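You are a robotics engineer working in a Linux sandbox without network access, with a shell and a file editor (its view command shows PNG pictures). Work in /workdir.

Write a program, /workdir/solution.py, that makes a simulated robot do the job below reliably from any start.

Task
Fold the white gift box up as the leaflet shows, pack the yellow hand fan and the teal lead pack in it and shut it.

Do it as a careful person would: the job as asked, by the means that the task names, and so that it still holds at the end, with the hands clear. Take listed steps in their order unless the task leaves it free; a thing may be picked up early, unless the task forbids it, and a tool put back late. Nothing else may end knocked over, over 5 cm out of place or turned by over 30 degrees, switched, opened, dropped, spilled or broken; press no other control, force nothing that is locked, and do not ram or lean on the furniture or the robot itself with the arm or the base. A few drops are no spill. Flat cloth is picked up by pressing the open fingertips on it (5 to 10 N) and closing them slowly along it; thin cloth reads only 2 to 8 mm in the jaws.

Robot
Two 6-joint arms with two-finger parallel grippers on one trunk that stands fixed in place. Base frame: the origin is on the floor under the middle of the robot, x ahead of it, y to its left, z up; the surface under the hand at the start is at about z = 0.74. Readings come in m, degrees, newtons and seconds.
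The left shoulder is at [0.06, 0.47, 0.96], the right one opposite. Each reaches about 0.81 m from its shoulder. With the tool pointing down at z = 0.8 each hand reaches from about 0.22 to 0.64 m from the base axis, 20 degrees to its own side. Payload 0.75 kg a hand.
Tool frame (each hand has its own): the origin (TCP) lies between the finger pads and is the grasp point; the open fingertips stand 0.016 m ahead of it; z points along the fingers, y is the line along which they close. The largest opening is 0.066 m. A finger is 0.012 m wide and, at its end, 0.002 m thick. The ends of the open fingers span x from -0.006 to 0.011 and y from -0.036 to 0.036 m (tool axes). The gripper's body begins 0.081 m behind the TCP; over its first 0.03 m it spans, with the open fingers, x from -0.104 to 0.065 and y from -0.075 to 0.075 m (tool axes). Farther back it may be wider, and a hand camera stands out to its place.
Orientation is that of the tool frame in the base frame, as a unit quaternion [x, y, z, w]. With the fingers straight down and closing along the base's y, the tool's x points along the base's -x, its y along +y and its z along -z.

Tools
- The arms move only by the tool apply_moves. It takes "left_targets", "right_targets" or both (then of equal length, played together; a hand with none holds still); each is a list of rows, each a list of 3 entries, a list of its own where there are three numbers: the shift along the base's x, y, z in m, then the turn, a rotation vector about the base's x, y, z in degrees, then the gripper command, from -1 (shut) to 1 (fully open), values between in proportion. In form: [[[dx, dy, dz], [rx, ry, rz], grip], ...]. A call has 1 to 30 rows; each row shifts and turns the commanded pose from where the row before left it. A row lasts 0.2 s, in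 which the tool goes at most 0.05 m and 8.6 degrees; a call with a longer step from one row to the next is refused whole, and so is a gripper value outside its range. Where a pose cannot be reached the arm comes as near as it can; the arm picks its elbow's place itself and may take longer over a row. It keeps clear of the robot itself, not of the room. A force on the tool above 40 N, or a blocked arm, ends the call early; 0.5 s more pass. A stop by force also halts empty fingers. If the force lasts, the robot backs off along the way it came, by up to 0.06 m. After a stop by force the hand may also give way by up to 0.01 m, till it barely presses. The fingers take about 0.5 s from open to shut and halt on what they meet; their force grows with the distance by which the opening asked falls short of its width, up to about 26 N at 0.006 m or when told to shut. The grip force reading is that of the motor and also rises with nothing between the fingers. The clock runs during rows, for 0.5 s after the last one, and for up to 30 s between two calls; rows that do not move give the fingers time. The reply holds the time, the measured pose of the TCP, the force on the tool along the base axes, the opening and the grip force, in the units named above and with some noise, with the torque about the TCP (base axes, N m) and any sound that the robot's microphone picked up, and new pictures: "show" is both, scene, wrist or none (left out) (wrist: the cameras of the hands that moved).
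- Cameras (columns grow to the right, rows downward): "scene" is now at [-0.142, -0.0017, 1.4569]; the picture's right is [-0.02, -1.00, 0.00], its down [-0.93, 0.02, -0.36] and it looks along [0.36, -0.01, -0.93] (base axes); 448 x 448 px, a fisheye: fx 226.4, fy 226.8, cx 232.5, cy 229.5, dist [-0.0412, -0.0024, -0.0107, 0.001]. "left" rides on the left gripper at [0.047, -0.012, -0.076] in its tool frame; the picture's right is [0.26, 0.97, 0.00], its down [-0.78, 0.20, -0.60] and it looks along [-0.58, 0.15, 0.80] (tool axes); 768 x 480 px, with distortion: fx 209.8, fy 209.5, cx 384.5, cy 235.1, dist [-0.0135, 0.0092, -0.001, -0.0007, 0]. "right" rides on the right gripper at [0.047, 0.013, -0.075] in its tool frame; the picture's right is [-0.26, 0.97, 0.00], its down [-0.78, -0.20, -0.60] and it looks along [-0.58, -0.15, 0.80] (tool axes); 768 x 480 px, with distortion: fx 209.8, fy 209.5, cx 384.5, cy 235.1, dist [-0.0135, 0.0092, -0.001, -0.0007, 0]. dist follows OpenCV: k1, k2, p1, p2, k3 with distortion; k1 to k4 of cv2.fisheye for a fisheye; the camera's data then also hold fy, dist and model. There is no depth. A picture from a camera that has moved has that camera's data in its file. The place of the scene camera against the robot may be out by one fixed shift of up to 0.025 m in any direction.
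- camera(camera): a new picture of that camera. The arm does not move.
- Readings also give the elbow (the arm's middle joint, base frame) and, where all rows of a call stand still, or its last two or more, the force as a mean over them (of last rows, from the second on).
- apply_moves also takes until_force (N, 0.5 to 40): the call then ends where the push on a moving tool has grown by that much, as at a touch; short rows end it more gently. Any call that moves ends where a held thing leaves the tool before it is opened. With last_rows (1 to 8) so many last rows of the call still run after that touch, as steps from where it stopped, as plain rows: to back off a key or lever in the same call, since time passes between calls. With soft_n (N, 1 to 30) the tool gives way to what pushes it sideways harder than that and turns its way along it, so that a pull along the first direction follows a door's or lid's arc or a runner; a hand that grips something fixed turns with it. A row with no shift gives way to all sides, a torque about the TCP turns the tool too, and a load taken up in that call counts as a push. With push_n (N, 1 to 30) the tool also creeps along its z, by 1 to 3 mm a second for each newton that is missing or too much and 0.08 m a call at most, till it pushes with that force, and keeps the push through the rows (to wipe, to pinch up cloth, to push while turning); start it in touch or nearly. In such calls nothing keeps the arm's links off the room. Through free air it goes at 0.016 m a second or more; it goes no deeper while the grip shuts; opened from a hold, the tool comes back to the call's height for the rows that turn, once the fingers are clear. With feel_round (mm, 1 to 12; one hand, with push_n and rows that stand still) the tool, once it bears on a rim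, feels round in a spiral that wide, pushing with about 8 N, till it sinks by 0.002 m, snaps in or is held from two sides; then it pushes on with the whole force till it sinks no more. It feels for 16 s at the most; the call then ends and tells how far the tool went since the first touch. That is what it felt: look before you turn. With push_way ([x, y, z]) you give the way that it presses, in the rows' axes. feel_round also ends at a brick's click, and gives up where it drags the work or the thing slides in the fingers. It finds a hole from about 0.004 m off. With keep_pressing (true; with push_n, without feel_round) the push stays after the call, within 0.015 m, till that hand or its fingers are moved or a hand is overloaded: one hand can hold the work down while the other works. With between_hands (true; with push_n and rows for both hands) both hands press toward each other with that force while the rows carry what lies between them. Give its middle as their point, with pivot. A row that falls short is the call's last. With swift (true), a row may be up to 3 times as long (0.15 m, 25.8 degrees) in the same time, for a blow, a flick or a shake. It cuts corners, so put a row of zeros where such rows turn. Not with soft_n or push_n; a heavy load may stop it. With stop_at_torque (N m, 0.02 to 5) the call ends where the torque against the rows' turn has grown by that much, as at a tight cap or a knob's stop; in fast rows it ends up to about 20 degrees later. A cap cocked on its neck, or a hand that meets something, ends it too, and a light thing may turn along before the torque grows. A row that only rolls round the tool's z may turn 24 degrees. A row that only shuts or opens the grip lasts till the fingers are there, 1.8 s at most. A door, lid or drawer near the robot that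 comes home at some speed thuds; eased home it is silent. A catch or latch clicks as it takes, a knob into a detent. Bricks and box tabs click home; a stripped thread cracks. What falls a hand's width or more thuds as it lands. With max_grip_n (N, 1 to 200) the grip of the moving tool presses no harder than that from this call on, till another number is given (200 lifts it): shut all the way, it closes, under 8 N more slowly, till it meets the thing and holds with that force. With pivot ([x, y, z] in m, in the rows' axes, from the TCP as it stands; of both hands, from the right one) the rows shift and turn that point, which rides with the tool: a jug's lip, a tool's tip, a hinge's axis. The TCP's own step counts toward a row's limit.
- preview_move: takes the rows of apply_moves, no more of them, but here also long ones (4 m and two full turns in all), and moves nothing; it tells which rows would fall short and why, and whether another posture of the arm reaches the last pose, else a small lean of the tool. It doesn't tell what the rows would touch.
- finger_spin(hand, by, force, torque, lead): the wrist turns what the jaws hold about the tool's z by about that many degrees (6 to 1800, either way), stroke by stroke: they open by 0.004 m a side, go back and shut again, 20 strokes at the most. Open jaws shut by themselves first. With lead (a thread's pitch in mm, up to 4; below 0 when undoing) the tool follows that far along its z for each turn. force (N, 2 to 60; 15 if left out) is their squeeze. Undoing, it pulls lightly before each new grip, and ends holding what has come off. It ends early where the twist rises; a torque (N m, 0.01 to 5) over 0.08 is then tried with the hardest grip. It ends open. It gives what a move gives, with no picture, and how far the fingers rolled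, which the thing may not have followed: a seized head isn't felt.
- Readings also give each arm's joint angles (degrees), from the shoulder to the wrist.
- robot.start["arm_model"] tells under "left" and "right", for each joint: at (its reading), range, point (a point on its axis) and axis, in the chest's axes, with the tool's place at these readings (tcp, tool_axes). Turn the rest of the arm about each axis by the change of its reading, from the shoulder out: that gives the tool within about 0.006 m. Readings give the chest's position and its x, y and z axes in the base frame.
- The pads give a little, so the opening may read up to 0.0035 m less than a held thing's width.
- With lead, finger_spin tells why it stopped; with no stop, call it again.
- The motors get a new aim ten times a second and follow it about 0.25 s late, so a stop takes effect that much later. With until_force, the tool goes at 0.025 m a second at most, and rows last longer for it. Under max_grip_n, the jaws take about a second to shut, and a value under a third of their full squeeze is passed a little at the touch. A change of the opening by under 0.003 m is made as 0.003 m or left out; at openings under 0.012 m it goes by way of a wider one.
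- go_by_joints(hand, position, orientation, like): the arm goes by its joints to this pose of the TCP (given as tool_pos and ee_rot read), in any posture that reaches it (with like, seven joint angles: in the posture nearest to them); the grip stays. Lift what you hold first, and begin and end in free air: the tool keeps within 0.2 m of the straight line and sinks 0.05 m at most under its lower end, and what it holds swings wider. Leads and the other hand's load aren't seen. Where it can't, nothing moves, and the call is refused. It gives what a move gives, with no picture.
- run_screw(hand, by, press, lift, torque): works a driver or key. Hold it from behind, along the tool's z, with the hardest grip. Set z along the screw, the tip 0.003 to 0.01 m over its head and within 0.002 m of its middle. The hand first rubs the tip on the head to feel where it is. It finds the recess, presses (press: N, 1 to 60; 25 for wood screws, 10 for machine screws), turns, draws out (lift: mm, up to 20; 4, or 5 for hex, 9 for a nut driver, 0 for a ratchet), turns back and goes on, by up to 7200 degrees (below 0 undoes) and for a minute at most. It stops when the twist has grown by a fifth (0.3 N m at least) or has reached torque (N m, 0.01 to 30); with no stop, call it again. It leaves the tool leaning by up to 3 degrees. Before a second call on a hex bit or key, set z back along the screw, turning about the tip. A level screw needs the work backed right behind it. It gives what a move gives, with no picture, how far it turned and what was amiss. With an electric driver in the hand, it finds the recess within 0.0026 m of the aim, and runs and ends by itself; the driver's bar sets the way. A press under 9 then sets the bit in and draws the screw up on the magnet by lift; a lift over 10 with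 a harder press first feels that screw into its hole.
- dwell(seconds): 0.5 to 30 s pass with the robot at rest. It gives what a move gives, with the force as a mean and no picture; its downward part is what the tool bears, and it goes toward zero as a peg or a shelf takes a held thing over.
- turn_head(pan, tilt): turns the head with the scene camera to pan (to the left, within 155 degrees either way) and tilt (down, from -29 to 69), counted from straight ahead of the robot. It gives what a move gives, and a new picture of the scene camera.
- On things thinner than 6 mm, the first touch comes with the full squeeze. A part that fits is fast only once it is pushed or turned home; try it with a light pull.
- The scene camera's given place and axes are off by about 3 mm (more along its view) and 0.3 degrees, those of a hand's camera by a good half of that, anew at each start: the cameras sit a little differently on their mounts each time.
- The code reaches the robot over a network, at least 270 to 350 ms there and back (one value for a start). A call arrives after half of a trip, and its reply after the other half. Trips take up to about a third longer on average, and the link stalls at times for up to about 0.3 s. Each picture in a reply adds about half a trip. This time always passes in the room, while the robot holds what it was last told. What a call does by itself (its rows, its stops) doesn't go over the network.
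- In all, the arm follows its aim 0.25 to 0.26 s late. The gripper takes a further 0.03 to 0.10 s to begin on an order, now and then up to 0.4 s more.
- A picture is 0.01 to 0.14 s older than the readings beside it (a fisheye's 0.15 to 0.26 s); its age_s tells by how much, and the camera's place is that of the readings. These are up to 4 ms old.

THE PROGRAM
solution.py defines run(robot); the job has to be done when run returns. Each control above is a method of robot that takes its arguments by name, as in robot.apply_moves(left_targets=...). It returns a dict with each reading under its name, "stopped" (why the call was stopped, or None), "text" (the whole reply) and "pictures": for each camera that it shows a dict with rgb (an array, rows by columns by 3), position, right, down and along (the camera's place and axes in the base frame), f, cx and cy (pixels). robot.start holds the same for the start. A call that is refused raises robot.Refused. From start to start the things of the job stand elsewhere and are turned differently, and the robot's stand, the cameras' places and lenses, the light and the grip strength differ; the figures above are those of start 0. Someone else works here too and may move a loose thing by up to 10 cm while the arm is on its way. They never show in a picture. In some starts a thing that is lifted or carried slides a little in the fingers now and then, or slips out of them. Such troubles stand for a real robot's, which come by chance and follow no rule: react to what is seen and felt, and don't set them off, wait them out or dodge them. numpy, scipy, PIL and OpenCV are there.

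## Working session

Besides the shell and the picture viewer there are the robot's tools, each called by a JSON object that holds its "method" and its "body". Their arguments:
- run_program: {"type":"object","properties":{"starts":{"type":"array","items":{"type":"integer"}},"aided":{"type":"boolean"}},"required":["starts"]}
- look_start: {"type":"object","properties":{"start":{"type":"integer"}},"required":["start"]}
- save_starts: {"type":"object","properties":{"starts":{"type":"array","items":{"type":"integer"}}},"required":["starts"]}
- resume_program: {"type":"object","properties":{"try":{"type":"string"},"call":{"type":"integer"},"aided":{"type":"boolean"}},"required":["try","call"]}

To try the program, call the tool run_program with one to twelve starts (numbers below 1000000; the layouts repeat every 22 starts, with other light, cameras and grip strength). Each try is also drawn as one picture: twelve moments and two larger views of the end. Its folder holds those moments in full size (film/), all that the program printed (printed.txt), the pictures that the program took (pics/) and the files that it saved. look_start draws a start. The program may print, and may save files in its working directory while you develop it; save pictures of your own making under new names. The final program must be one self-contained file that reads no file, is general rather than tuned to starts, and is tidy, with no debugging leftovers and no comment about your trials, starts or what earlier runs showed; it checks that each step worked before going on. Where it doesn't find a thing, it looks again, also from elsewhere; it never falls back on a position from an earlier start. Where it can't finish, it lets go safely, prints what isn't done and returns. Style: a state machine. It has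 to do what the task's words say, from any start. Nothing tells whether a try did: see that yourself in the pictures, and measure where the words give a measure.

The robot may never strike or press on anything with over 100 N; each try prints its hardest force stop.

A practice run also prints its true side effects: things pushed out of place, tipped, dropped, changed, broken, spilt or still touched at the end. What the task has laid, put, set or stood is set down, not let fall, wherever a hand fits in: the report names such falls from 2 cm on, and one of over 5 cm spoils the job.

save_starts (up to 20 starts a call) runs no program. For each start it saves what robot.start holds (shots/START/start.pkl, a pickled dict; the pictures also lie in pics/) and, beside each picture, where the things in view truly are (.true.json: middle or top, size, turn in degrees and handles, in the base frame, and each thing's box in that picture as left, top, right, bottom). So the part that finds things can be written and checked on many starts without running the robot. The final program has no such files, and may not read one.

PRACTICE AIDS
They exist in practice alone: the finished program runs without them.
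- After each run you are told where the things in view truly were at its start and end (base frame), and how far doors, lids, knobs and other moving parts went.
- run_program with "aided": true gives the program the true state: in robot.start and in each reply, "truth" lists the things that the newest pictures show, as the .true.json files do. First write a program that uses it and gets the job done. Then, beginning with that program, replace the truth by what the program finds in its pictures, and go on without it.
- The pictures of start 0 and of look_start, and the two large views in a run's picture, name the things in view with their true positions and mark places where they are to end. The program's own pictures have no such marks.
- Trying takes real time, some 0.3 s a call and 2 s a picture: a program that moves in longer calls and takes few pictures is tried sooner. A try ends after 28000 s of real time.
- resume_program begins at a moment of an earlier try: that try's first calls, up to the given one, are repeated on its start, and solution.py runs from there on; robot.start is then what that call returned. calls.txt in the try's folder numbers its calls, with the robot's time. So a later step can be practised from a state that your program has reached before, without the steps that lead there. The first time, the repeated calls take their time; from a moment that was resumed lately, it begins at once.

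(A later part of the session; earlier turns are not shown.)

```bash
cd /workdir; cat dev/p6_job.py
```

```text
# ---------------------------------------------------------------- folding

SIDE_HINGE = np.array([0, HALF_L, CARD / 2])
PRESS = CARD + 1.5                      # height of fingertips that rest on the flat card
TWIST = {'back': 157, 'front': 133}     # how far the ears of each wall are turned in
MIDDLE = np.array([290.0, 0, 0])        # where both hands reach the flat blank
WORK = np.array([398.0, 0, 0])          # where the front wall clears the robot's trunk


def ears_of(wall, angle):
    return {f'{hand} {wall} ear': angle for hand in HANDS}


class Folding(Hands):
    """Creases spring back by two fifths and more, so each is folded well past the angle that it is to keep."""

    def __init__(self, robot):
        super().__init__(robot)
        self.near, self.far = HANDS     # the hands that take the first and the second wing
        self.creased = set()            # the sides whose tops have been creased

    def find_box(self):
        for pan, tilt in ((0, 62), (0, 68), (20, 55), (-20, 55)):
            self.call('turn_head', pan=pan, tilt=tilt)
            for camera in CAMERAS:
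                box = find_blank(self.view(camera))
                if box:
                    return box
        raise Trouble('the flat box is nowhere to be seen')

    def survey(self):
        """Finds the flat blank, and learns from its edges how far the arms and cameras are out."""
        self.sight = Sight()
        self.box = self.plan = None
        for hand, s in SIDE.items():
            self.jump(hand, lookout(hand, 330, 330 * s, 220))
        box = self.find_box()
        views, middle = [self.view('scene')], np.clip(box.place[1], -60, 60)
        for x, y, *rest in ((330, 200, 160, 80), (420, 130, 140, 40, 35, 20), (380, 130, 120, 0, 10, -10), (310, 130, 110, 50, 30)):
            self.move({hand: lookout(hand, x, middle + s * y, *rest) for hand, s in SIDE.items()}, rest=1, show='wrist')
            views += [self.view(hand) for hand in HANDS]
        for hand in HANDS:
            own = [view for view in views if view.name == hand]
            self.sight.fingertips[hand] = (own[0], fingertip_pixels(own))
        agreeing = self.sight.fit(views, box, (40, 30, 20, 12, 6, 3, 3), learn=True)
        self.goal = {hand: self.pose(hand).but(gap=OPEN) for hand in HANDS}
        if agreeing < 600:
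            raise Trouble('the pictures of the flat box do not agree')
        self.box = self.plan = box
        self.near, self.far = sorted(HANDS, key=lambda hand: np.linalg.norm(self.wing_grip(hand, box).tip - shoulder(hand)))

    # The wings of the lid, which also serve as handles

    def hold_blank(self, hand):
        """Holds the flat blank down by its back wall, as near to the middle as the arm reaches."""
        poses = [within_reach(hand, self.at(hand, [x, y, PRESS]), 26) for x, y in ((70, 30), (70, 65), (70, 100), (20, 100))]
        self.pin(hand, next((pose for pose in poses if not stretched(hand, pose)), poses[-1]))

    def crease_wing(self, hand):
        """Scoops a wing off the table and irons it onto the lid, so that it stands up by itself."""
        self.go_aside(hand)
        self.hold_blank(OTHER[hand])
        self.plan = self.box.but({hand + ' wing': 88})
        finger = self.scoop(hand, (190, 110), Y, 65.5)
        over = [finger(angle, 42, gap=36) for angle in (100, 120, 140, 158)]
        self.move({hand: [finger(88, 42, gap=30), *over, finger(172, 42, down=3, gap=36)]}, step=12, rest=1)
        self.move({hand: [finger(*at, gap=50) for at in ((150, 46), (125, 62), (105, 85), (85, 105))]}, step=20, rest=2)

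    def wing_grip(self, hand, box, gap=0, out=0, force=(0, 0, 0)):
        along = -X * sin(6) - Y * cos(6)
        return self.at(hand, [181, 135, 0] - along * out, along, -UP, gap, 0, force, box.frames()[hand + ' wing'])

    def take_wing(self, hand):
        """Pinches a wing from above, after creasing it if it does not stand up yet."""
        if self.box.folds[hand + ' wing'] < 55:
            self.crease_wing(hand)
        self.travel({hand: self.wing_grip(hand, self.plan, 50, 55)})
        self.move({hand: [self.wing_grip(hand, self.plan, gap) for gap in (50, 0)]}, step=15, rest=3)
        self.check_pinch(hand, 'wing')
        self.box = self.plan

    def carry(self, hand, place):
        """Slides the box to a place by the wing that is in the jaws, sets it flat and lets go."""
        self.plan = self.box.but(place=place)
        self.move({hand: [self.wing_grip(hand, box) for box in self.box.on_the_way(place, 5)]}, step=10, turn=3, rest=1)
        self.check_pinch(hand, 'wing')
        back, lid = self.box.folds['back'], self.box.folds['lid']
        flat = self.plan.but({'back': back + 4, 'lid': lid - 4} if back > 45 else {})
        self.move({hand: self.wing_grip(hand, flat)}, step=10, rest=1)
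        self.move({hand: [self.wing_grip(hand, flat, 40, out) for out in (0, 45)]}, step=15)
        self.box = self.plan

    def centre_blank(self):
        self.take_wing(self.near)
        self.let_go(self.far)
        self.carry(self.near, MIDDLE)
        self.inspect([self.far])

    # The long walls and their ears

    def crease_back_wall(self):
        """Folds the back wall over the floor by a wing, with the lid kept level, and presses the crease."""
        hand, other = self.far, self.near

        def grip(back, lid, wing, bend=0, press=0):
            """With the back wall and the lid at these angles to the table."""
            box = self.box.but({'back': back, 'lid': lid - back, hand + ' wing': wing})
            return self.wing_grip(hand, box, force=arc(0, X, back + 90, bend) - arc(0, X, back, press))

        def presser(back, lid):
            return self.at(other, arc(arc(np.array([HALF_W, 70, CARD + 2]), X, back, HEIGHT), X, lid, 12), lean(14))

        self.plan = creased = self.box.but({'back': 82, 'lid': -79, hand + ' wing': 88, **ears_of('back', -25)})
        self.hold(other, self.at(other, [-16, 25, PRESS], lean(14)))
        for stage in ((20, 20, 70, 1), (45, 42, 45, 1), (65, 45, 35, 1.5), (45, 5, 35), (45, -5, 40),
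                      (70, 0, 50, 2, 2), (92, 5, 60, 2.5, 2), (114, 13, 73, 2.5, 3)):
            self.move({hand: grip(*stage)}, step=8, turn=4, rest=1)
            self.check_pinch(hand, 'wing')
        self.move({other: [self.pose(other).but(gap=0), presser(150, 26).but(95 * UP)]})
        self.move({hand: [grip(130, 18, 80, 2, 1), grip(150, 26, 88, 2.5)]}, step=8, turn=4)
        self.check_pinch(hand, 'wing')
        self.move({other: presser(150, 26).but(4 * UP)}, rest=1)
        for down in (6, 12, 18):
            self.move({hand: grip(164, 31, 88, 1), other: presser(164, 31).but(force=-down * UP)}, step=6, rest=2)
        self.move({hand: grip(155, 28, 88, 2), other: presser(150, 26).but(20 * UP)})
        self.go_aside(other)
        self.move({hand: [grip(145, 22, 88, 1.8), grip(120, 12, 88, 1), grip(88, 3, 88)]}, step=10, rest=1)
        self.verify([other], 'back', 'lid')
        self.box = self.plan = creased

    def fold_back_wall(self):
        self.take_wing(self.far)
        if self.box.folds['back'] < 62:
            self.crease_back_wall()
        self.carry(self.far, WORK)
        self.confirm('back', 'lid')

    def fold_front_wall(self):
        """Scoops the front wall up, and presses it down onto the floor with the pad of one finger."""
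        hand, other = 'right', 'left'

        def pusher(angle, y=76, radius=56, down=0):
            point = arc(np.array([-HALF_W, y, 0]), -X, angle, radius) - arc(0, -X, angle + 90, 2)
            return self.at(hand, point, lean(8, 12), -X, 30, 1, -down * UP)

        if self.box.folds['front'] > 66:
            return
        self.pin(other, self.at(other, [40, 36, PRESS], lean(10, 2), -X), -2 * X)
        self.plan = self.box.but({'front': 88, **ears_of('front', -32)})
        self.scoop(hand, (-HALF_W, 55), -X, HEIGHT, tilt=5)
        self.move({hand: [pusher(86, 55), *map(pusher, (86, 100, 120, 140, 155)), pusher(166, down=7)]}, step=10, rest=1)
        for down in (12, 18):
            self.move({hand: pusher(166, down=down)}, rest=2)
        self.move({hand: [*map(pusher, (145, 120, 95)), pusher(85, radius=95)]}, step=12)
        self.go_aside(hand)
        self.let_go(other)
        self.confirm('front')

    def ear_grip(self, hand, wall, ear, slant=88, gap=0, out=0, force=(0, 0, 0)):
        """The pose that holds an ear from above, with the ear and its wall at these angles."""
        s, name = 1 if wall == 'back' else -1, f'{hand} {wall} ear'
        frame = self.box.but({wall: slant, name: ear}).frames()[name]
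        return self.at(hand, [s * (HALF_W + 49 + out), 149, 0], -s * X * cos(12) - Y * sin(12), -UP * s, gap, 0, force, frame)

    def pinch_ears(self, wall, *hands):
        def grip(hand, gap, out=0):
            return self.ear_grip(hand, wall, self.box.folds[f'{hand} {wall} ear'], self.box.folds[wall], gap, out)

        self.travel({hand: grip(hand, 36, 45) for hand in hands})
        self.move({hand: [grip(hand, 36), grip(hand, 0)] for hand in hands}, step=12, rest=3)
        for hand in hands:
            self.check_pinch(hand, wall + ' ear')

    def turn_in_ears(self, wall):
        """Pinches both ears of a wall and twists them in, each while the other hand steadies the box."""
        def twist(hand, start, end, count):
            return [self.ear_grip(hand, wall, ear) for ear in np.linspace(start, end, count)[1:]]

        rest = 0.59 * (TWIST[wall] - 12)
        self.pinch_ears(wall, *HANDS)
        self.plan = self.box.but(ears_of(wall, rest))
        self.move({hand: twist(hand, self.box.folds[f'{hand} {wall} ear'], 80, 8) for hand in HANDS}, rest=1)
        for hand in HANDS:
            self.move({hand: twist(hand, 80, TWIST[wall], 5)}, rest=1)
            self.check_pinch(hand, wall + ' ear')
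            self.move({hand: twist(hand, TWIST[wall], rest, 4)})
        self.move({hand: [self.ear_grip(hand, wall, rest, gap=22, out=out) for out in (0, 45)] for hand in HANDS}, step=15, rest=1)
        self.confirm(*ears_of(wall, rest))

    def squeeze_front_ears(self):
        """Straddles the front wall and its ears with both hands, and squeezes the ears flat against it."""
        def jaws(hand, x, y, gap):
            return self.at(hand, [x, y, 48], lean(8), -X, gap, 1)

        self.plan = self.box.but(ears_of('front', 88))
        self.travel({hand: jaws(hand, -64, 158, 38) for hand in HANDS})
        for stages, rest in (((-64, 125, 38), (-58, 98, 32), (-55, 90, 11)), 3), (((-55, 98, 30), (-55, 125, 32), (-58, 150, 38)), 1):
            self.move({hand: [jaws(hand, *stage) for stage in stages] for hand in HANDS}, step=8, rest=rest)
        self.confirm(*ears_of('front', 88))

    # The double side walls

    def side_pose(self, hand, outer, top, inner, radius, gap=0, tool=None, finger=0, off=0, ahead=4, force=(0, 0, 0)):
        """A pose at the inner side wall, with the outer wall, the top strip and the inner wall at these angles to the table."""
        point = arc(arc(arc(SIDE_HINGE, Y, outer, 75.1), Y, top, 4.7), Y, inner, radius) - arc(0, Y, inner + 90, off)
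        tool = inner if tool is None else tool
        return self.at(hand, point, X * sin(ahead) - arc(0, Y, tool, 1), -arc(0, Y, tool + 90, 1), gap, finger, force)

    def crease_side(self, hand):
        """Creases the top of a side wall. The inner crease is the weaker one, so the jaws clamp it flat meanwhile."""
        at = partial(self.side_pose, hand)

        def clamp(*stages):
            return [at(outer, tool, tool, -6) for outer, tool in stages]

        self.scoop(hand, (0, 198), Y, 73.5, tilt=5, depth=64, firm=0.6)
        self.move({hand: [at(*angles, 9) for angles in ((20, 28, 88), (45, 50, 89), (70, 72, 90), (89, 89, 90))]}, step=10, rest=1)
        self.move({hand: [at(89, 89, 90, radius, 14, finger=-1, off=1) for radius in (9, -6)]}, step=6, rest=1)
        self.move({hand: clamp((88, 90))}, rest=3)
        self.move({hand: clamp((65, 92), (40, 96), (20, 100), (7, 104))}, step=8, rest=1)
        self.check_pinch(hand, 'side wall')
        self.move({hand: clamp((25, 104), (42, 107), (58, 114), (42, 106)) + [at(42, 106, 106, -6, 20)]}, step=8, rest=1)
        self.move({hand: at(38, 104, 100, 95, 36)}, step=15, rest=1)
        self.creased.add(hand)

    def square_back_wall(self, hand):
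        """Changes from pressing on the floor to holding the back wall upright, and the box down, by an ear."""
        self.let_go(hand)
        self.look([hand])
        self.pinch_ears('back', hand)
        self.move({hand: self.ear_grip(hand, 'back', 86, 88.5, force=-2 * UP)}, step=4, turn=3, rest=1)
        self.move({hand: self.pose(hand).but(gap=0, force=self.mirror(hand) @ (-1.5 * Y - 13 * UP))}, rest=1)

    def ease_back_wall(self, hand, angle):
        """Takes the weight off the ear that holds the box, and leans the back wall out so that the side's top drops past it."""
        pose = self.pose(hand).but(gap=0, force=-2 * UP)
        self.move({hand: pose.turned(self.box.point(HALF_W, 0, 0), self.box.axes @ Y * angle)}, step=4, rest=1)

    def roll_side(self, hand, first):
        """Raises the outer wall with one finger, and with the other rolls the inner wall over the ears into the box."""
        def lifting(outer, radius=64, tool=35):
            point = arc(SIDE_HINGE, Y, outer, radius) - arc(0, Y, outer + 90, 1)
            return self.at(hand, point, -arc(0, Y, tool, 1), -arc(0, Y, tool + 90, 1), OPEN, 1)

        def rolling(inner, tool, radius, ahead):
            tip = self.local(hand, self.side_pose(hand, 90, 170, inner, radius, off=0.75).tip)
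            return self.side_pose(hand, 90, 170, inner, radius, (119 - tip[1]) / sin(tool), tool, -1, 0.75, ahead, -0.5 * Y)

        self.move({hand: [self.side_pose(hand, 30, 81, 95, 105, 40, 60, 0, 25, 0), lifting(22, 140), lifting(12, 115)]}, step=20)
        self.move({hand: [lifting(17, 72), lifting(42, 66)]}, step=8, rest=1)
        if first:
            self.square_back_wall(OTHER[hand])
        self.move({hand: [lifting(65), lifting(80), lifting(90, tool=40)]}, step=8, rest=1)
        for stage in ((165, 42, 24, 0), (185, 50, 27, 4), (210, 64, 32, 9), (235, 80, 36, 15), (252, 88, 38, 15), (261, 90, 38, 15)):
            self.move({hand: rolling(*stage)}, step=6, turn=4, rest=1, sliding=True)

    def seat_side(self, hand, first):
        """Squeezes the double wall and wipes down along it, till its two tabs click into the floor's slots."""
        def straddle(z, gap, down=0):
            return self.at(hand, [0, 116, z], lean(0, 15), Y, gap, 0, -down * UP)

        for grip, ease in ((14, 3), (18, 2), (18, -2), (22, 3)):
            self.move({hand: straddle(42, 14)}, sliding=True)
            self.move({hand: straddle(42, 0)}, rest=6, sliding=True, max_grip_n=grip)
            if first:
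                self.move({hand: straddle(42, 0, 4)}, sliding=True)
                self.ease_back_wall(OTHER[hand], ease)
            self.move({hand: [straddle(42, 0, 12), straddle(28, 0, 12)]}, step=3, rest=1, sliding=True)
            self.move({hand: self.pose(hand).but(gap=15)}, rest=2, sliding=True, max_grip_n=200)
            if self.clicks >= 2:
                return self.move({hand: straddle(110, 20)}, step=15)
        raise Trouble(f'the {hand} side wall did not click')

    def fold_side(self, hand):
        """The first side needs the back wall held square; after that it squares the box for the second."""
        other, first = OTHER[hand], hand == HANDS[0]
        layers = [f'{hand} {panel}' for panel in ('outer', 'top', 'inner')]
        if layers[0] in self.latched:
            return
        self.pin(other, self.at(other, [0, 45, PRESS], lean(10), -X), -1.5 * Y)
        self.plan = self.box.but(dict.fromkeys(layers, 60))
        if hand not in self.creased:
            self.clicks = 0
            self.crease_side(hand)
        self.roll_side(hand, first)
        self.seat_side(hand, first)
        self.latched.update(layers, ('front', 'back', hand + ' front ear', hand + ' back ear'))
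        self.box = self.plan = self.box.but(dict.fromkeys(self.latched, 90))
        if first:
            self.move({other: [self.ear_grip(other, 'back', 86, 90, *at) for at in ((0, 0), (22, 0), (22, 45))]}, step=15)
        else:
            self.move({other: [self.pose(other).but(rise * UP, gap=0) for rise in (0, 15)]})
        self.confirm()
```

```bash
cd /workdir; cat dev/p7_pack.py dev/p8_lid.py
```

```text
# ---------------------------------------------------------------- packing

GRIPPER_CORNERS = np.array([(x, s * y, -z) for s in (1, -1) for x, y, z in (
    (-104, 22, 104), (65, 22, 88), (-33, 75, 94), (28, 75, 94), (-32, 56, 66), (32, 56, 66))])
LOW, HIGH = 18, 102     # how high a thing is carried over the table, and over the box's walls


def strain(hand, pose):
    """How ill a pose suits the arm: a wrist near its stop or straight, a stretched elbow, or a gripper near the trunk."""
    q = pose.joints(hand)
    if q is None:
        return 1000
    corners = pose.tip + GRIPPER_CORNERS @ pose.axes.T
    room = np.hypot(np.maximum(corners[:, 0] - TRUNK_X, 0), np.maximum(corners[:, 2] - TRUNK_Z, 0)).min()
    return abs(q[5]) / 10 + 5 * np.maximum([2 * (abs(q[5]) - 160), 45 - q[2], 18 - q[4], 2 * (26 - room)], 0).sum()


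class Grip:
    """A hand's way to hold a thing that lies at `place`: which way round (flip, 1 or -1), and leaning how far outward."""

    def __init__(self, hand, thing, place, flip, away):
        self.hand, self.thing, self.place, self.away = hand, thing, place, away
        self.axes = to_matrix(rot_z(-place[2]) @ Y * away) @ tool_axes(lean(0, -10), Y * flip)
        self.tip = thing.grip + 25 * abs(self.axes[2, 1]) * UP

    def pose(self, place, gap=0, rise=0, cant=(0, 0, 0)):
        R = rot_z(place[2])
        return Pose([place[0], place[1], TABLE + rise] + R @ self.tip, R @ to_matrix(cant) @ self.axes, gap)


def best_grip(thing, place, goals, cant):
    """Of the ways to hold a thing and the goals to set it down at, those that suit the arm best."""
    def awkwardness(way):
        grip, goal = way
        return 3 * grip.away + strain(hand, grip.pose(grip.place)) + strain(hand, grip.pose(goal, cant=cant))

    hand = 'left' if place[1] > 0 else 'right'
    grips = [Grip(hand, thing, place + [0, 0, turn], flip, away) for turn in thing.yaws for flip in (1, -1) for away in (0, 12, 22)]
    return min(((grip, goal) for grip in grips for goal in goals), key=awkwardness)


class Packing(Folding):

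    def __init__(self, robot):
        super().__init__(robot)
        self.places = {}    # where each thing was last seen or put
        self.load = None    # the grip on the thing that is carried

    def seek(self, thing):
        """Where a thing lies, as the cameras see it from one place or another."""
        for x, y, spin in ((330, 380, 0), (380, 160, 0), (460, 480, 45), (330, 300, 90)):
            self.travel({hand: lookout(hand, x, y * s, 230, spin) for hand, s in SIDE.items()})
            quality, place = max((find_thing(thing, self.view(camera)) for camera in CAMERAS), key=lambda find: find[0])
            if quality > 0.45:
                return place
        raise Trouble(f'the {thing.name} is nowhere to be seen')

    def locate(self, thing):
        if thing not in self.places:
            self.places[thing] = self.seek(thing)
        return self.places[thing]

    def lies_still(self, grip, slack):
        """Has the hand's camera find the thing, and tells whether it lies where the grip expects it."""
        thing = grip.thing
        quality, seen = find_thing(thing, self.view(grip.hand), grip.place)
        if quality < 0.25:
            self.places.pop(thing, None)
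            return False
        turn = thing.turn(grip.place, seen)
        shift = np.linalg.norm(seen[:2] - grip.place[:2])
        self.places[thing] = grip.place = np.array([*seen[:2], grip.place[2] + turn])
        return shift < slack and abs(turn) < slack

    def take(self, thing, goals, cant=(0, 0, 0)):
        """Picks a thing up so that it can be set down at one of the goals. Gives the grip and that goal."""
        for _ in range(8):
            grip, goal = best_grip(thing, self.locate(thing), goals, cant)
            hand, above = grip.hand, grip.pose(grip.place, OPEN, 62)
            now = self.goal[hand]
            if np.linalg.norm(above.tip - now.tip) > 45 or np.linalg.norm(to_vector(above.axes @ now.axes.T)) > 25:
                self.travel({hand: above})
            else:
                self.move({hand: above}, rest=2)
            if not self.lies_still(grip, 7):
                continue
            self.move({hand: grip.pose(grip.place, OPEN, 45)})
            self.settle(hand)
            if not self.lies_still(grip, 6):
                continue
            room = 16 if self.inside(grip.place) else 26
            self.move({hand: [grip.pose(grip.place, gap) for gap in (thing.width + room, 0)]}, step=12, rest=4)
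            if self.holds(grip):
                self.load = grip
                del self.places[thing]
                return grip, goal
            self.move({hand: [grip.pose(grip.place, OPEN, rise) for rise in (0, 0, 62)]}, step=15)
        raise Trouble(f'the {thing.name} could not be picked up')

    def holds(self, grip):
        return abs(self.gap(grip.hand) - grip.thing.width) < 7

    def bear(self, grip, path, **options):
        """Moves a held thing, and makes sure that it is still in the jaws."""
        self.move({grip.hand: path}, **options)
        if not self.holds(grip):
            raise Trouble(f'the {grip.thing.name} has slipped out of the jaws')

    def fetch(self, grip, goal, rise=LOW):
        """Carries a thing level over the table, turning it the way that the wrist can go."""
        hand, place = grip.hand, grip.place
        before, after = (grip.pose(at).joints(hand) for at in (place, goal))
        if after is None:
            raise Trouble('a pose is out of reach')
        turn, turned = wrap(goal[2] - place[2]), SIDE[hand] * (after - before) @ [-1, 0, 0, 0, 0, 1]
        end = [*goal[:2], place[2] + turn + 360 * round((turned - turn) / 360)]
        self.bear(grip, grip.pose(place, 0, rise), step=8)
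        self.bear(grip, [within_reach(hand, grip.pose(stage, 0, rise)) for stage in np.linspace(place, end, 7)[1:]], step=25)

    def lower(self, grip, pose):
        """Lowers a thing toward a pose till it is borne, which is sooner if it has slid in the jaws. Gives the pose reached."""
        for rise in (11, 5, 0):
            self.bear(grip, pose.but(rise * UP), step=5, rest=1)
            early = self.pose(grip.hand).tip[2] - self.goal[grip.hand].tip[2]
            if early > 2.5:
                return pose.but((rise + early) * UP)
        return pose

    def release(self, grip, pose):
        """Opens the jaws a little, and draws them back along the fingers and up."""
        pose = pose.but(gap=self.gap(grip.hand) + 10)
        self.move({grip.hand: pose}, rest=2)
        self.load = None
        back = pose.but(-35 * pose.axes[:, 2])
        self.move({grip.hand: [back, within_reach(grip.hand, back.but(65 * UP))]}, step=15, rest=1)

    def put_down(self, grip, place):
        self.settle(grip.hand)
        self.release(grip, self.lower(grip, grip.pose(place, 0, 1)))
        self.places[grip.thing] = place

    def in_the_way(self, thing):
        """Whether a thing lies where the hands will work, or where the blank passes on its way to the middle."""
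        place = self.locate(thing)
        points = np.vstack(thing.solids(place))
        swept = any((np.abs(box.local(points)[:, :2]) < [80, 295]).all(1).any() for box in self.box.on_the_way(MIDDLE, 6))
        return swept or np.abs(points[:, 1]).min() < thing.clear or place[0] < TRUNK_X + 130

    def clear_table(self):
        for thing in filter(self.in_the_way, THINGS):
            y = np.sign(self.places[thing][1]) * (thing.clear + 55)
            grip, goal = self.take(thing, [np.array([420, y, yaw]) for yaw in (0, 180)])
            self.fetch(grip, goal)
            self.put_down(grip, goal)

    def in_box(self, x, y, yaw):
        return np.array([*self.box.point(x, y, 0)[:2], self.box.place[2] + yaw])

    def inside(self, place, margin=0):
        return (np.abs(self.box.local([*place[:2], TABLE])[:2]) < np.add([HALF_W, HALF_L], margin)).all()

    def bedded(self, thing):
        """Whether the thing is seen in the box, about where it belongs, and clear of the flap's way."""
        bed = self.in_box(*thing.bed)
        quality, place = max((find_thing(thing, self.view(hand), bed) for hand in HANDS), key=lambda find: find[0])
        if quality < 0.25:
            return False
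        room = self.box.local(np.vstack(thing.solids(place)))[:, 0].min() + HALF_W
        return np.linalg.norm(place[:2] - bed[:2]) < 40 and abs(thing.turn(bed, place)) < 25 and room > 4

    def lay(self, thing):
        """Takes a thing from wherever it lies, and sets it down on its bed in the box."""
        grip, _ = self.take(thing, [self.in_box(*thing.bed)], thing.cant)
        hand = grip.hand
        self.inspect([OTHER[hand]])
        bed, beside = self.in_box(*thing.bed), self.in_box(0, 260 * SIDE[hand], thing.bed[2])

        def at(place, rise):
            return grip.pose(place, 0, rise + CARD + thing.prop, thing.cant)

        if self.inside(grip.place, (400, 90)):
            self.fetch(grip, bed, HIGH)
        else:
            self.fetch(grip, beside)
            self.bear(grip, at(beside, HIGH), step=35)
        self.bear(grip, within_reach(hand, at(bed, HIGH)), step=35)
        self.settle(hand)
        self.bear(grip, [at(bed, 40), at(bed, 18)], step=12, rest=1)
        pose = self.lower(grip, at(bed, 0))
        if thing.nudge:
            pose = pose.but(self.box.axes @ X * thing.nudge)
            self.bear(grip, pose, step=4, rest=2)
        self.release(grip, pose)
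        self.confirm()

    def pack(self, thing):
        """Lays a thing in the box, a second time if it lies badly. One that has slipped onto its bed is left there."""
        for _ in range(2):
            if thing not in self.places and self.bedded(thing):
                return
            self.lay(thing)
        if not self.inside(self.locate(thing)):
            raise Trouble(f'the {thing.name} is not in the box')
        self.go_aside(*HANDS)

# ---------------------------------------------------------------- shutting
# The left hand works the lid while the right one holds the box. Lid angles here are counted from the table behind
# the box: 90 is upright and 180 shut. The lid has no catch: the spring of the flap against the front wall holds it.

LID_HINGE, LID = np.array([HALF_W, 0, HEIGHT + CARD / 2]), 104.5
STAND = np.array([374.0, 0, 0])


class Shutting(Packing):

    def lid_frames(self, lid, flap=0, box=None):
        return (box or self.box).but({'lid': lid - 90, 'flap': flap}).frames()

    def wing_jaws(self, hand, lid, y, gap, under=0, box=None):
        """The jaws astride the lid and a wing from the side, with one finger that far under the lid."""
        return self.at(hand, [188, y, -CARD / 2 - under], -Y, UP, gap, -1, frame=self.lid_frames(lid, box=box)['lid'])

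    def flap_grip(self, lid, flap, gap=0, out=0):
        return self.at('left', [271, 95 + out, 0], -Y, UP, gap, frame=self.lid_frames(lid, flap)['flap'])

    def astride(self, point, tool, finger, force):
        """Open jaws over the edge between lid and flap, with the front (1) or the rear (-1) fingertip at the point."""
        along = arc(0, X, tool, 1) * cos(27) - Y * sin(27)
        return self.at('left', point - 22 * Y + 2.8 * UP, along, arc(0, X, tool - 90, 1), OPEN, finger, force)

    def on_flap(self, lid, flap, reach, push=0):
        inward = arc(0, X, lid + flap + 90, 1)
        return self.astride(arc(arc(LID_HINGE, X, lid, LID), X, lid + flap, reach) - inward * CARD / 2, 270, 1, inward * push)

    def on_lid(self, lid, tool, reach, push=0):
        inward = arc(0, X, lid + 90, 1)
        return self.astride(arc(LID_HINGE, X, lid, reach) - inward * CARD / 2, tool, -1, inward * push)

    def roof_angles(self):
        """The lid's angle and the flap's fold, from the two fingertips that squeeze them."""
        def touching(hinge, tip):
            x, _, z = tip - hinge
            return atan2(z, x) % 360 + atan2(2.7, np.hypot(x, z))

        pose = self.pose('left')
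        front, rear = sorted((self.box.local(pose.tip + s * pose.axes[:, 1] * pose.gap / 2) for s in (1, -1)), key=lambda tip: tip[0])
        lid = touching(LID_HINGE, rear)
        return lid, touching(arc(LID_HINGE, X, lid, LID), front) - lid

    def fold_wings(self):
        """Squeezes both wings onto the lid, sets the box square by them, and raises the lid."""
        def clamp(hand, lid, box=None):
            return self.wing_jaws(hand, lid, 84, 10, box=box)

        lid = self.box.folds['lid'] + 90
        self.plan = self.box.but({'lid': -36}, STAND)
        self.travel({hand: self.wing_jaws(hand, lid, 160, 58, 14) for hand in HANDS})
        self.move({hand: [self.wing_jaws(hand, lid, 104, 58, 14), self.wing_jaws(hand, lid + 10, 84, 44), clamp(hand, max(lid, 22))]
                   for hand in HANDS}, step=10, rest=3)
        self.move({hand: [clamp(hand, 22, box) for box in self.box.on_the_way(STAND, 4)] for hand in HANDS}, step=6, turn=2, rest=1)
        self.move({hand: [clamp(hand, angle, self.plan) for angle in (33, 44, 55)] for hand in HANDS}, step=8, rest=1)
        self.box = self.plan
        self.unclamp_wing('left')
        self.box.folds.update({'left wing': 90, 'right wing': 160})
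        self.look(['scene', 'left'], place_doubt=(6, 6, 3), folds={'lid': 5})
        self.box.folds['right wing'] = 90
        if abs(self.box.folds['lid'] + 36) > 15:
            raise Trouble('the lid has not come up')

    def unclamp_wing(self, hand):
        self.move({hand: [self.wing_jaws(hand, 55, *at) for at in ((84, 44, 3), (112, 50, 6), (160, 50, 6))]}, step=8, sliding=True)

    def hold_rim(self):
        """Presses the right side wall down by its front end, out of the wing's way."""
        rim = self.at('right', [-45, 108, HEIGHT + 7.5], lean(67), -X)
        self.move({'right': [self.at('right', [-30, 140, 170], lean(30), -X), rim.but(self.mirror('right') @ [0, 15, 25]), rim.but(10 * UP)]}, rest=1)
        self.settle('right')
        self.move({'right': [rim, rim.but(force=-11 * UP)]}, step=4, rest=1)

    def swing_lid(self):
        """Takes the lid over by the flap, and swings it over the box while creasing the flap."""
        grip = partial(self.flap_grip, 55, self.box.folds['flap'])
        self.move({'left': grip(60, 60)}, rest=1)
        self.settle('left')
        self.move({'left': [grip(60), grip()]}, step=12, rest=3)
        self.check_pinch('left', 'flap')
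        self.plan = self.box.but({'lid': 10, 'flap': 47})
        self.unclamp_wing('right')
        self.hold_rim()
        for angles in ((75, 20), (95, 50), (108, 75), (116, 98), (108, 75), (102, 58)):
            self.move({'left': self.flap_grip(*angles)}, step=10, rest=1)
            self.check_pinch('left', 'flap')
        self.move({'left': [self.flap_grip(100, 54, 50, out) for out in (0, 45)]}, step=15, rest=1)
        self.box = self.plan

    def tuck_flap(self):
        """Squeezes flap and lid together till the flap clears the front wall, and lowers the flap into the box."""
        self.look(CAMERAS, place_doubt=(5, 5, 2), folds={'lid': 5, 'flap': 5})
        rest = np.array([self.box.folds['lid'] + 90, self.box.folds['flap']])
        self.plan = self.box.but({'lid': 90, 'flap': 90})
        first = self.on_flap(*rest, 48)
        self.move({'left': [self.goal['left'].but(60 * UP), first.but(32 * UP), first.but(18 * UP)]}, rest=1)
        self.settle('left')
        self.move({'left': first}, step=6)
        for *angles, reach, push in ((101, 50, 49, 0.3), (110, 58, 50, 0.6), (117, 70, 52, 1.1), (119, 85, 53, 1.7), (120, 100, 54, 2.1)):
            self.move({'left': self.on_flap(*np.maximum(angles, rest), reach, push)}, step=6, rest=1, sliding=True)
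        self.move({'left': self.goal['left'].but(gap=42)}, rest=6, sliding=True, max_grip_n=6)
        lid, flap = self.roof_angles()
        if flap < 105:
            raise Trouble('the flap is not folded far enough to clear the front wall')
        roof = self.pose('left').but(gap=42, force=self.box.axes @ [0.3, 0, -1.2])
        rim = self.goal['right'].but(force=(0, 0, 0))
        self.move({'right': [rim, rim.but(self.mirror('right') @ [0, 40, 30])]}, step=15)
        for angle in np.linspace(lid, 147, 4)[1:]:
            self.move({'left': roof.turned(self.box.point(*LID_HINGE), self.box.axes @ Y * (lid - angle))}, step=6, rest=1, sliding=True)
        if self.roof_angles()[0] < 132:
            raise Trouble('the lid is stuck')
        self.move({'left': [self.on_lid(153, 288, 62, 1.5), self.on_lid(158, 280, 75, 1.5)]}, step=6, rest=1, sliding=True, max_grip_n=200)

    def press_lid(self):
        """Presses the lid shut, and sees that it stays so."""
        self.plan = self.box.but({'lid': 90, 'flap': 90})
        for stage in ((165, 275, 80, 1.5), (175, 272, 80, 2), (180, 270, 80, 4), (180, 270, 80, 10)):
            self.move({'left': self.on_lid(*stage)}, step=6, rest=1, sliding=True)
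            if self.pose('left').tip[2] - self.goal['left'].tip[2] > 15:
                raise Trouble('the lid does not go down')
        self.call('dwell', seconds=3)
        self.move({'left': self.goal['left'].but(60 * UP, force=(0, 0, 0))}, step=10, rest=2)
        self.go_aside(*HANDS)
        self.inspect(HANDS, ['lid'])
        if self.box.folds['lid'] < 55 or not self.lid_lies_flat():
            raise Trouble('the lid has sprung open')

    def lid_lies_flat(self):
        """Looks from behind the box whether the mat shows where a lid that is 4 degrees ajar would hide it."""
        x, y, _ = self.box.place
        self.travel({'left': within_reach('left', lookout('left', x + 60, y + 75, 130, 150))})
        view = self.view('left')
        self.go_aside('left')
        R, t = self.lid_frames(176)['lid']
        edge = np.linspace([233, -80, 0], [233, 40, 0], 30) @ R.T + t
        return is_mat(view.colours(view.pixels(edge)[None])).mean() > 0.5

    def return_to_lid(self):
        """Picks the state to go on from by how the lid stands, and puts the hands where that state needs them."""
        if self.box.folds['lid'] > 55:
            self.travel({'left': self.on_lid(145, 275, 80)})
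            return 'press the lid shut'
        if self.box.folds['lid'] > -5 and self.box.folds['flap'] > 30:
            self.hold_rim()
            return 'tuck the flap in'
        return 'fold the wings in'
```

```bash
cd /workdir; cat dev/p9_run.py; cat mk mr; cat dev/dbg.py; cat dev/b1.py
```

```text
# ---------------------------------------------------------------- the state machine

class Job(Shutting):

    def back_off(self):
        """Puts back what is carried, lets go of the box, and draws both hands back along their fingers."""
        self.recover(HANDS)
        grip, self.load = self.load, None
        if grip and self.holds(grip):
            self.travel({grip.hand: grip.pose(grip.place, 0, LOW)})
            self.put_down(grip, grip.place)
        paths = {}
        for hand in HANDS:
            pose = self.pose(hand).but(gap=min(self.gap(hand) + 16, OPEN))
            paths[hand] = [pose, pose.but(-60 * pose.axes[:, 2] * (pose.tip[2] < TABLE + 250))]
        self.move({hand: path[0] for hand, path in paths.items()}, rest=2, sliding=True, max_grip_n=200)
        self.move(paths, step=15, sliding=True)
        if self.box:
            self.go_aside(*HANDS)

    def regroup(self):
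        """After trouble: backs off, finds out how the box stands now, and fetches it back if it has strayed."""
        self.back_off()
        if self.box:
            changing = [name for name in FOLDS if abs(self.plan.folds[name] - self.box.folds[name]) > 15]
            self.inspect(CAMERAS, changing, trust=0)
            strayed = (np.abs(self.box.place - WORK) > [30, 35, 10]).any()
            if strayed and self.box.folds['back'] > 62 and self.box.folds['lid'] < -60:
                self.take_wing(self.far)
                self.carry(self.far, WORK)
                self.confirm()


def step(action, *arguments):
    return lambda job: action(job, *arguments)


# state: (action, next state, state after trouble). An action raises Trouble where a check fails, and may name the next state.
STATES = {
    'find the box': (Job.survey, 'clear the table', None),
    'clear the table': (Job.clear_table, 'centre the flat box', None),
    'centre the flat box': (Job.centre_blank, 'fold the back wall', None),
    'fold the back wall': (Job.fold_back_wall, 'fold the front wall', None),
    'fold the front wall': (Job.fold_front_wall, 'turn in the back ears', None),
    'turn in the back ears': (step(Job.turn_in_ears, 'back'), 'turn in the front ears', None),
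    'turn in the front ears': (step(Job.turn_in_ears, 'front'), 'squeeze the front ears', None),
    'squeeze the front ears': (Job.squeeze_front_ears, 'fold the left side', None),
    'fold the left side': (step(Job.fold_side, 'left'), 'fold the right side', None),
    'fold the right side': (step(Job.fold_side, 'right'), 'pack the lead pack', None),
    'pack the lead pack': (step(Job.pack, LEAD_PACK), 'pack the hand fan', None),
    'pack the hand fan': (step(Job.pack, HAND_FAN), 'fold the wings in', None),
    'fold the wings in': (Job.fold_wings, 'swing the lid over', 'return to the lid'),
    'swing the lid over': (Job.swing_lid, 'tuck the flap in', 'return to the lid'),
    'tuck the flap in': (Job.tuck_flap, 'press the lid shut', 'return to the lid'),
    'press the lid shut': (Job.press_lid, None, 'return to the lid'),
    'return to the lid': (Job.return_to_lid, 'fold the wings in', None),
}
TRIES = 4


def still_to_do(state):
    return [state] + still_to_do(STATES[state][1]) if state else []


def run(robot):
    job, state, troubles, upset = Job(robot), 'find the box', Counter(), False
    while state and troubles[state] < TRIES:
        action, following, fallback = STATES[state]
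        try:
            if upset:
                job.regroup()
            upset = False
            state = action(job) or following
        except Trouble as trouble:
            print(f'Trouble in "{state}": {trouble}.')
            troubles[state] += 1
            upset = True
            if troubles[state] < TRIES:
                state = fallback or state
    if state is None:
        print('Done: the box is folded, packed and shut.')
        return
    try:
        job.back_off()
    except Trouble as trouble:
        print(f'The hands could not be taken clear: {trouble}.')
    print('Not done: ' + ', '.join(still_to_do(state)) + '.')
#!/bin/bash
cd /workdir/dev; cat "$@" > ../solution.py; python3 -m py_compile ../solution.py
#!/bin/bash
# mr BODY [RUN CALL] : build with the debug harness, optionally from a saved moment
cd /workdir/dev; ST=""
if [ -n "$2" ]; then python3 state.py $2 $3; ST=st.py; fi
../mk p[1-9]*_*.py $ST dbg.py $1.py

import pickle,time,traceback,sys,base64
np.set_printoptions(precision=1,suppress=True,linewidth=200)
def short(n): return n if ' ' not in n else ''.join(w[0] for w in n.split())
TN={'back wall':'back','front wall':'front','lid':'lid','tuck flap':'flap'}
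for _h in HANDS:
    for a,b in(('front ear','front ear'),('back ear','back ear'),('lid wing','wing'),('outer wall','outer'),('wall top','top'),('inner wall','inner')): TN[_h+' '+a]=_h+' '+b
def caller():
    f=sys._getframe(2); n=[]
    while f and len(n)<2:
        if f.f_code.co_name[0]not in'_<' and f.f_code.co_name not in('move','call','view','body','run','run_path','act','go_aside','inspect','roof_angles','lies_still','pinches'): n.append(f.f_code.co_name[:10])
        f=f.f_back
    return '<'.join(n)
OUT=[]; M=[]
def log(*a): OUT.append(' '.join(map(str,a)))
Plain=Job; _ft=find_thing; _print=print
def find_thing(t,v,near=None):
    q,p=_ft(t,v,near); m=M[0]; tr=[x for k,x in m.tt.items() if t.name.split()[-1] in k]
    log('  . seen',t.name,v.name,'%.2f'%q,p,'err %s'%(p[:2]-m.gauge[:2]-np.array(tr[0]['centre'][:2])*1000) if tr and p is not None else ''); return q,p
def print(*a): log('>>',*a); _print(*a)
class Job(Plain):
    KEEP=('aim','lean','trim','clicks','latched','near','far','creased','tf','tb','tt','gauge')
    def __init__(s,robot):
        s.n0=0; s.log=[]; s.tag=''; s.tf={}; s.tb=None; s.last={}; s.tt={}; s.gauge=np.zeros(3); M[:]=[s]; s.hook=None
        Plain.__init__(s,robot); s.t0=time.time(); s.truth(robot.start)
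        if 'STATE' in globals(): s.restore(*STATE)
        body(s)
    @property
    def n(s): return s.n0+len(s.log)
    def truth(s,r):
        for t in r.get('truth') or []:
            n=t['name'].replace('white gift box','').strip(); s.tt[n]=t
            if 'now' in t: s.tf[TN.get(n,n)]=t['now']
            if n=='': s.tb=(round(t['centre'][0]*1000),round(t['centre'][1]*1000),t['yaw']+90,t.get('tilt'))
    def changes(s):
        now={short(k):round(v) for k,v in s.tf.items()}; now['box']=s.tb
        for n,t in s.tt.items():
            if 'fan' in n or 'pack' in n: now[n.split()[-1]]=tuple(round(c*1000) for c in t['centre'])+(round(t['yaw']),round(t.get('tilt') or 0))
        d={k:v for k,v in now.items() if (s.last.get(k) is None or np.abs(np.array(v[:5],float)-s.last[k]).max()>1.5 if k in('box','fan','pack') else abs(v-s.last.get(k,0))>1)}; s.last.update(d)
        return ' '.join('%s=%s'%kv for kv in sorted(d.items())).replace(', ',',')
    def call(s,control,**a):
        s.tag=caller()
        if s.hook: s.hook(s,control,a)
        r=Plain.call(s,control,**a); s.truth(r)
        s.log.append(dict(tag=s.tag,control=control,r=r,goal={h:vars(g) for h,g in s.goal.items()},error=dict(s.sight.error),tf=dict(s.tf),tb=s.tb,tt=dict(s.tt),n=s.n+1,gauge=s.gauge,state=pickle.dumps(s.state())))
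        snd=[l for l in r['text'].split('\n') if 'sound' in l or 'click' in l or 'hear' in l or 'reach' in l]
        if snd or r['stopped']: log('  !!',s.n,r['stopped'],snd)
        return r
    def move(s,paths,**k):
        Plain.move(s,paths,**k); c=s.changes() if s.tb else ''; t=''
        for h in paths:
            if s.box is None: break
            p=s.pose(h); e=(p.tip-s.goal[h].tip)@s.mirror(h)
            if 'travel' not in s.tag or np.abs(e).max()>6: t+=' %s e%s'%(h[0],e.round().astype(int))+(' w%.1f'%p.gap if s.goal[h].gap<10 and p.gap>.3 else '')
        if t or c: log('#%d'%s.n,s.tag+t,'|',c)
    def pinches(s,h):
        ok=Plain.pinches(s,h)
        if not ok: log('  . MISSED',caller())
        return ok
    def roof_angles(s):
        r=Plain.roof_angles(s); log('  . roof %.0f %.0f'%r); return r
    def tell(s,what):
        b=s.box
        if s.log: s.log[-1]['state']=pickle.dumps(s.state())
        log('  '+what,s.n,'t%.0f'%s.reply['time_s'],b.place.round(),'err %s'%(b.place-s.gauge-s.tb[:3]) if s.tb else '',' '.join('%s=%.0f'%(short(f),a)+('/%.0f'%s.tf[f] if f in s.tf else '') for f,a in b.folds.items() if abs(a)>5 and f not in s.latched))
    def fit(s,views,box,*a,**k):
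        n=Plain.fit(s,views,box,*a,**k); s.fits=getattr(s,'fits',[])[-2:]+[(n,box,views)]; return n
    def look(s,*a,**k): Plain.look(s,*a,**k); s.tell('look(%d)'%s.fits[-1][0])
    def inspect(s,cameras,*a,**k):
        s.fits=[]; Plain.inspect(s,cameras,*a,**k); O=Outlines(s.fits[0][2])
        s.tell('insp(%s)'%' '.join('%d+%d%s'%(n,O.score(b),'*'*(b is s.box)) for n,b,_ in s.fits))
    def state(s):
        d={k:getattr(s,k) for k in s.KEEP}
        d.update(goal={h:vars(g) for h,g in s.goal.items()},error=s.sight.error,box=s.box and vars(s.box),plan=s.plan and vars(s.plan),same=s.box is s.plan,places={t.name:p for t,p in s.places.items()}); return d
    def restore(s,blob,n):
        d=pickle.loads(base64.b64decode(blob)); s.n0=n
        s.goal={h:Pose(**g) for h,g in d['goal'].items()}; s.sight.error=d['error']; s.box=Box(**d['box']); s.plan=s.box if d.get('same',1) else Box(**d['plan'])
        vars(s).update({k:d[k] for k in s.KEEP if k in d}); s.places={t:d['places'][t.name] for t in THINGS if d['places'].get(t.name) is not None}; s.changes()
        if 'latched' not in d: s.latched={f for f,a in s.box.folds.items() if a==90 and f not in('lid','flap') and 'wing' not in f}
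    def done(s):
        if s.log: s.log[-1]['state']=pickle.dumps(s.state())
        pickle.dump(s.log,open('log.pkl','wb')); open('dbg.txt','w').write('\n'.join(OUT)+'\n'); _print('n%d'%s.n,'real %.0f'%(time.time()-s.t0),s.tb,'lid=%.0f'%s.tf.get('lid',0))
_fit=Sight.fit
def fit_logged(s,*a,**k):
    n=_fit(s,*a,**k)
    if k.get('learn'):
        m=M[0]; m.gauge=a[1].place-m.tb[:3] if m.tb else m.gauge; log('  survey',n,a[1].place,'gauge',m.gauge)
    return n
Sight.fit=fit_logged
def wrap_state(name,action):
    def act(job):
        job.now=name; log('==',name,job.n,'t%.0f'%job.reply['time_s'])
        if job.log: job.log[-1]['state']=pickle.dumps(job.state())
        return action(job)
    return act
for _k,(_a,*_r) in list(STATES.items()): STATES[_k]=(wrap_state(_k,_a),*_r)
def begin(state,until=None):
    STATES['find the box']=(lambda job:state,None,None)
    if until: STATES[until]=(STATES[until][0],None,STATES[until][2])
_run=run
def run(robot):
    try: _run(robot)
    except Exception: print(traceback.format_exc().strip().split('\n')[-1][:200],[f.name+':%d'%f.lineno for f in traceback.extract_tb(sys.exc_info()[2])][1:])
    finally: M[0].done()
def body(m): pass
```

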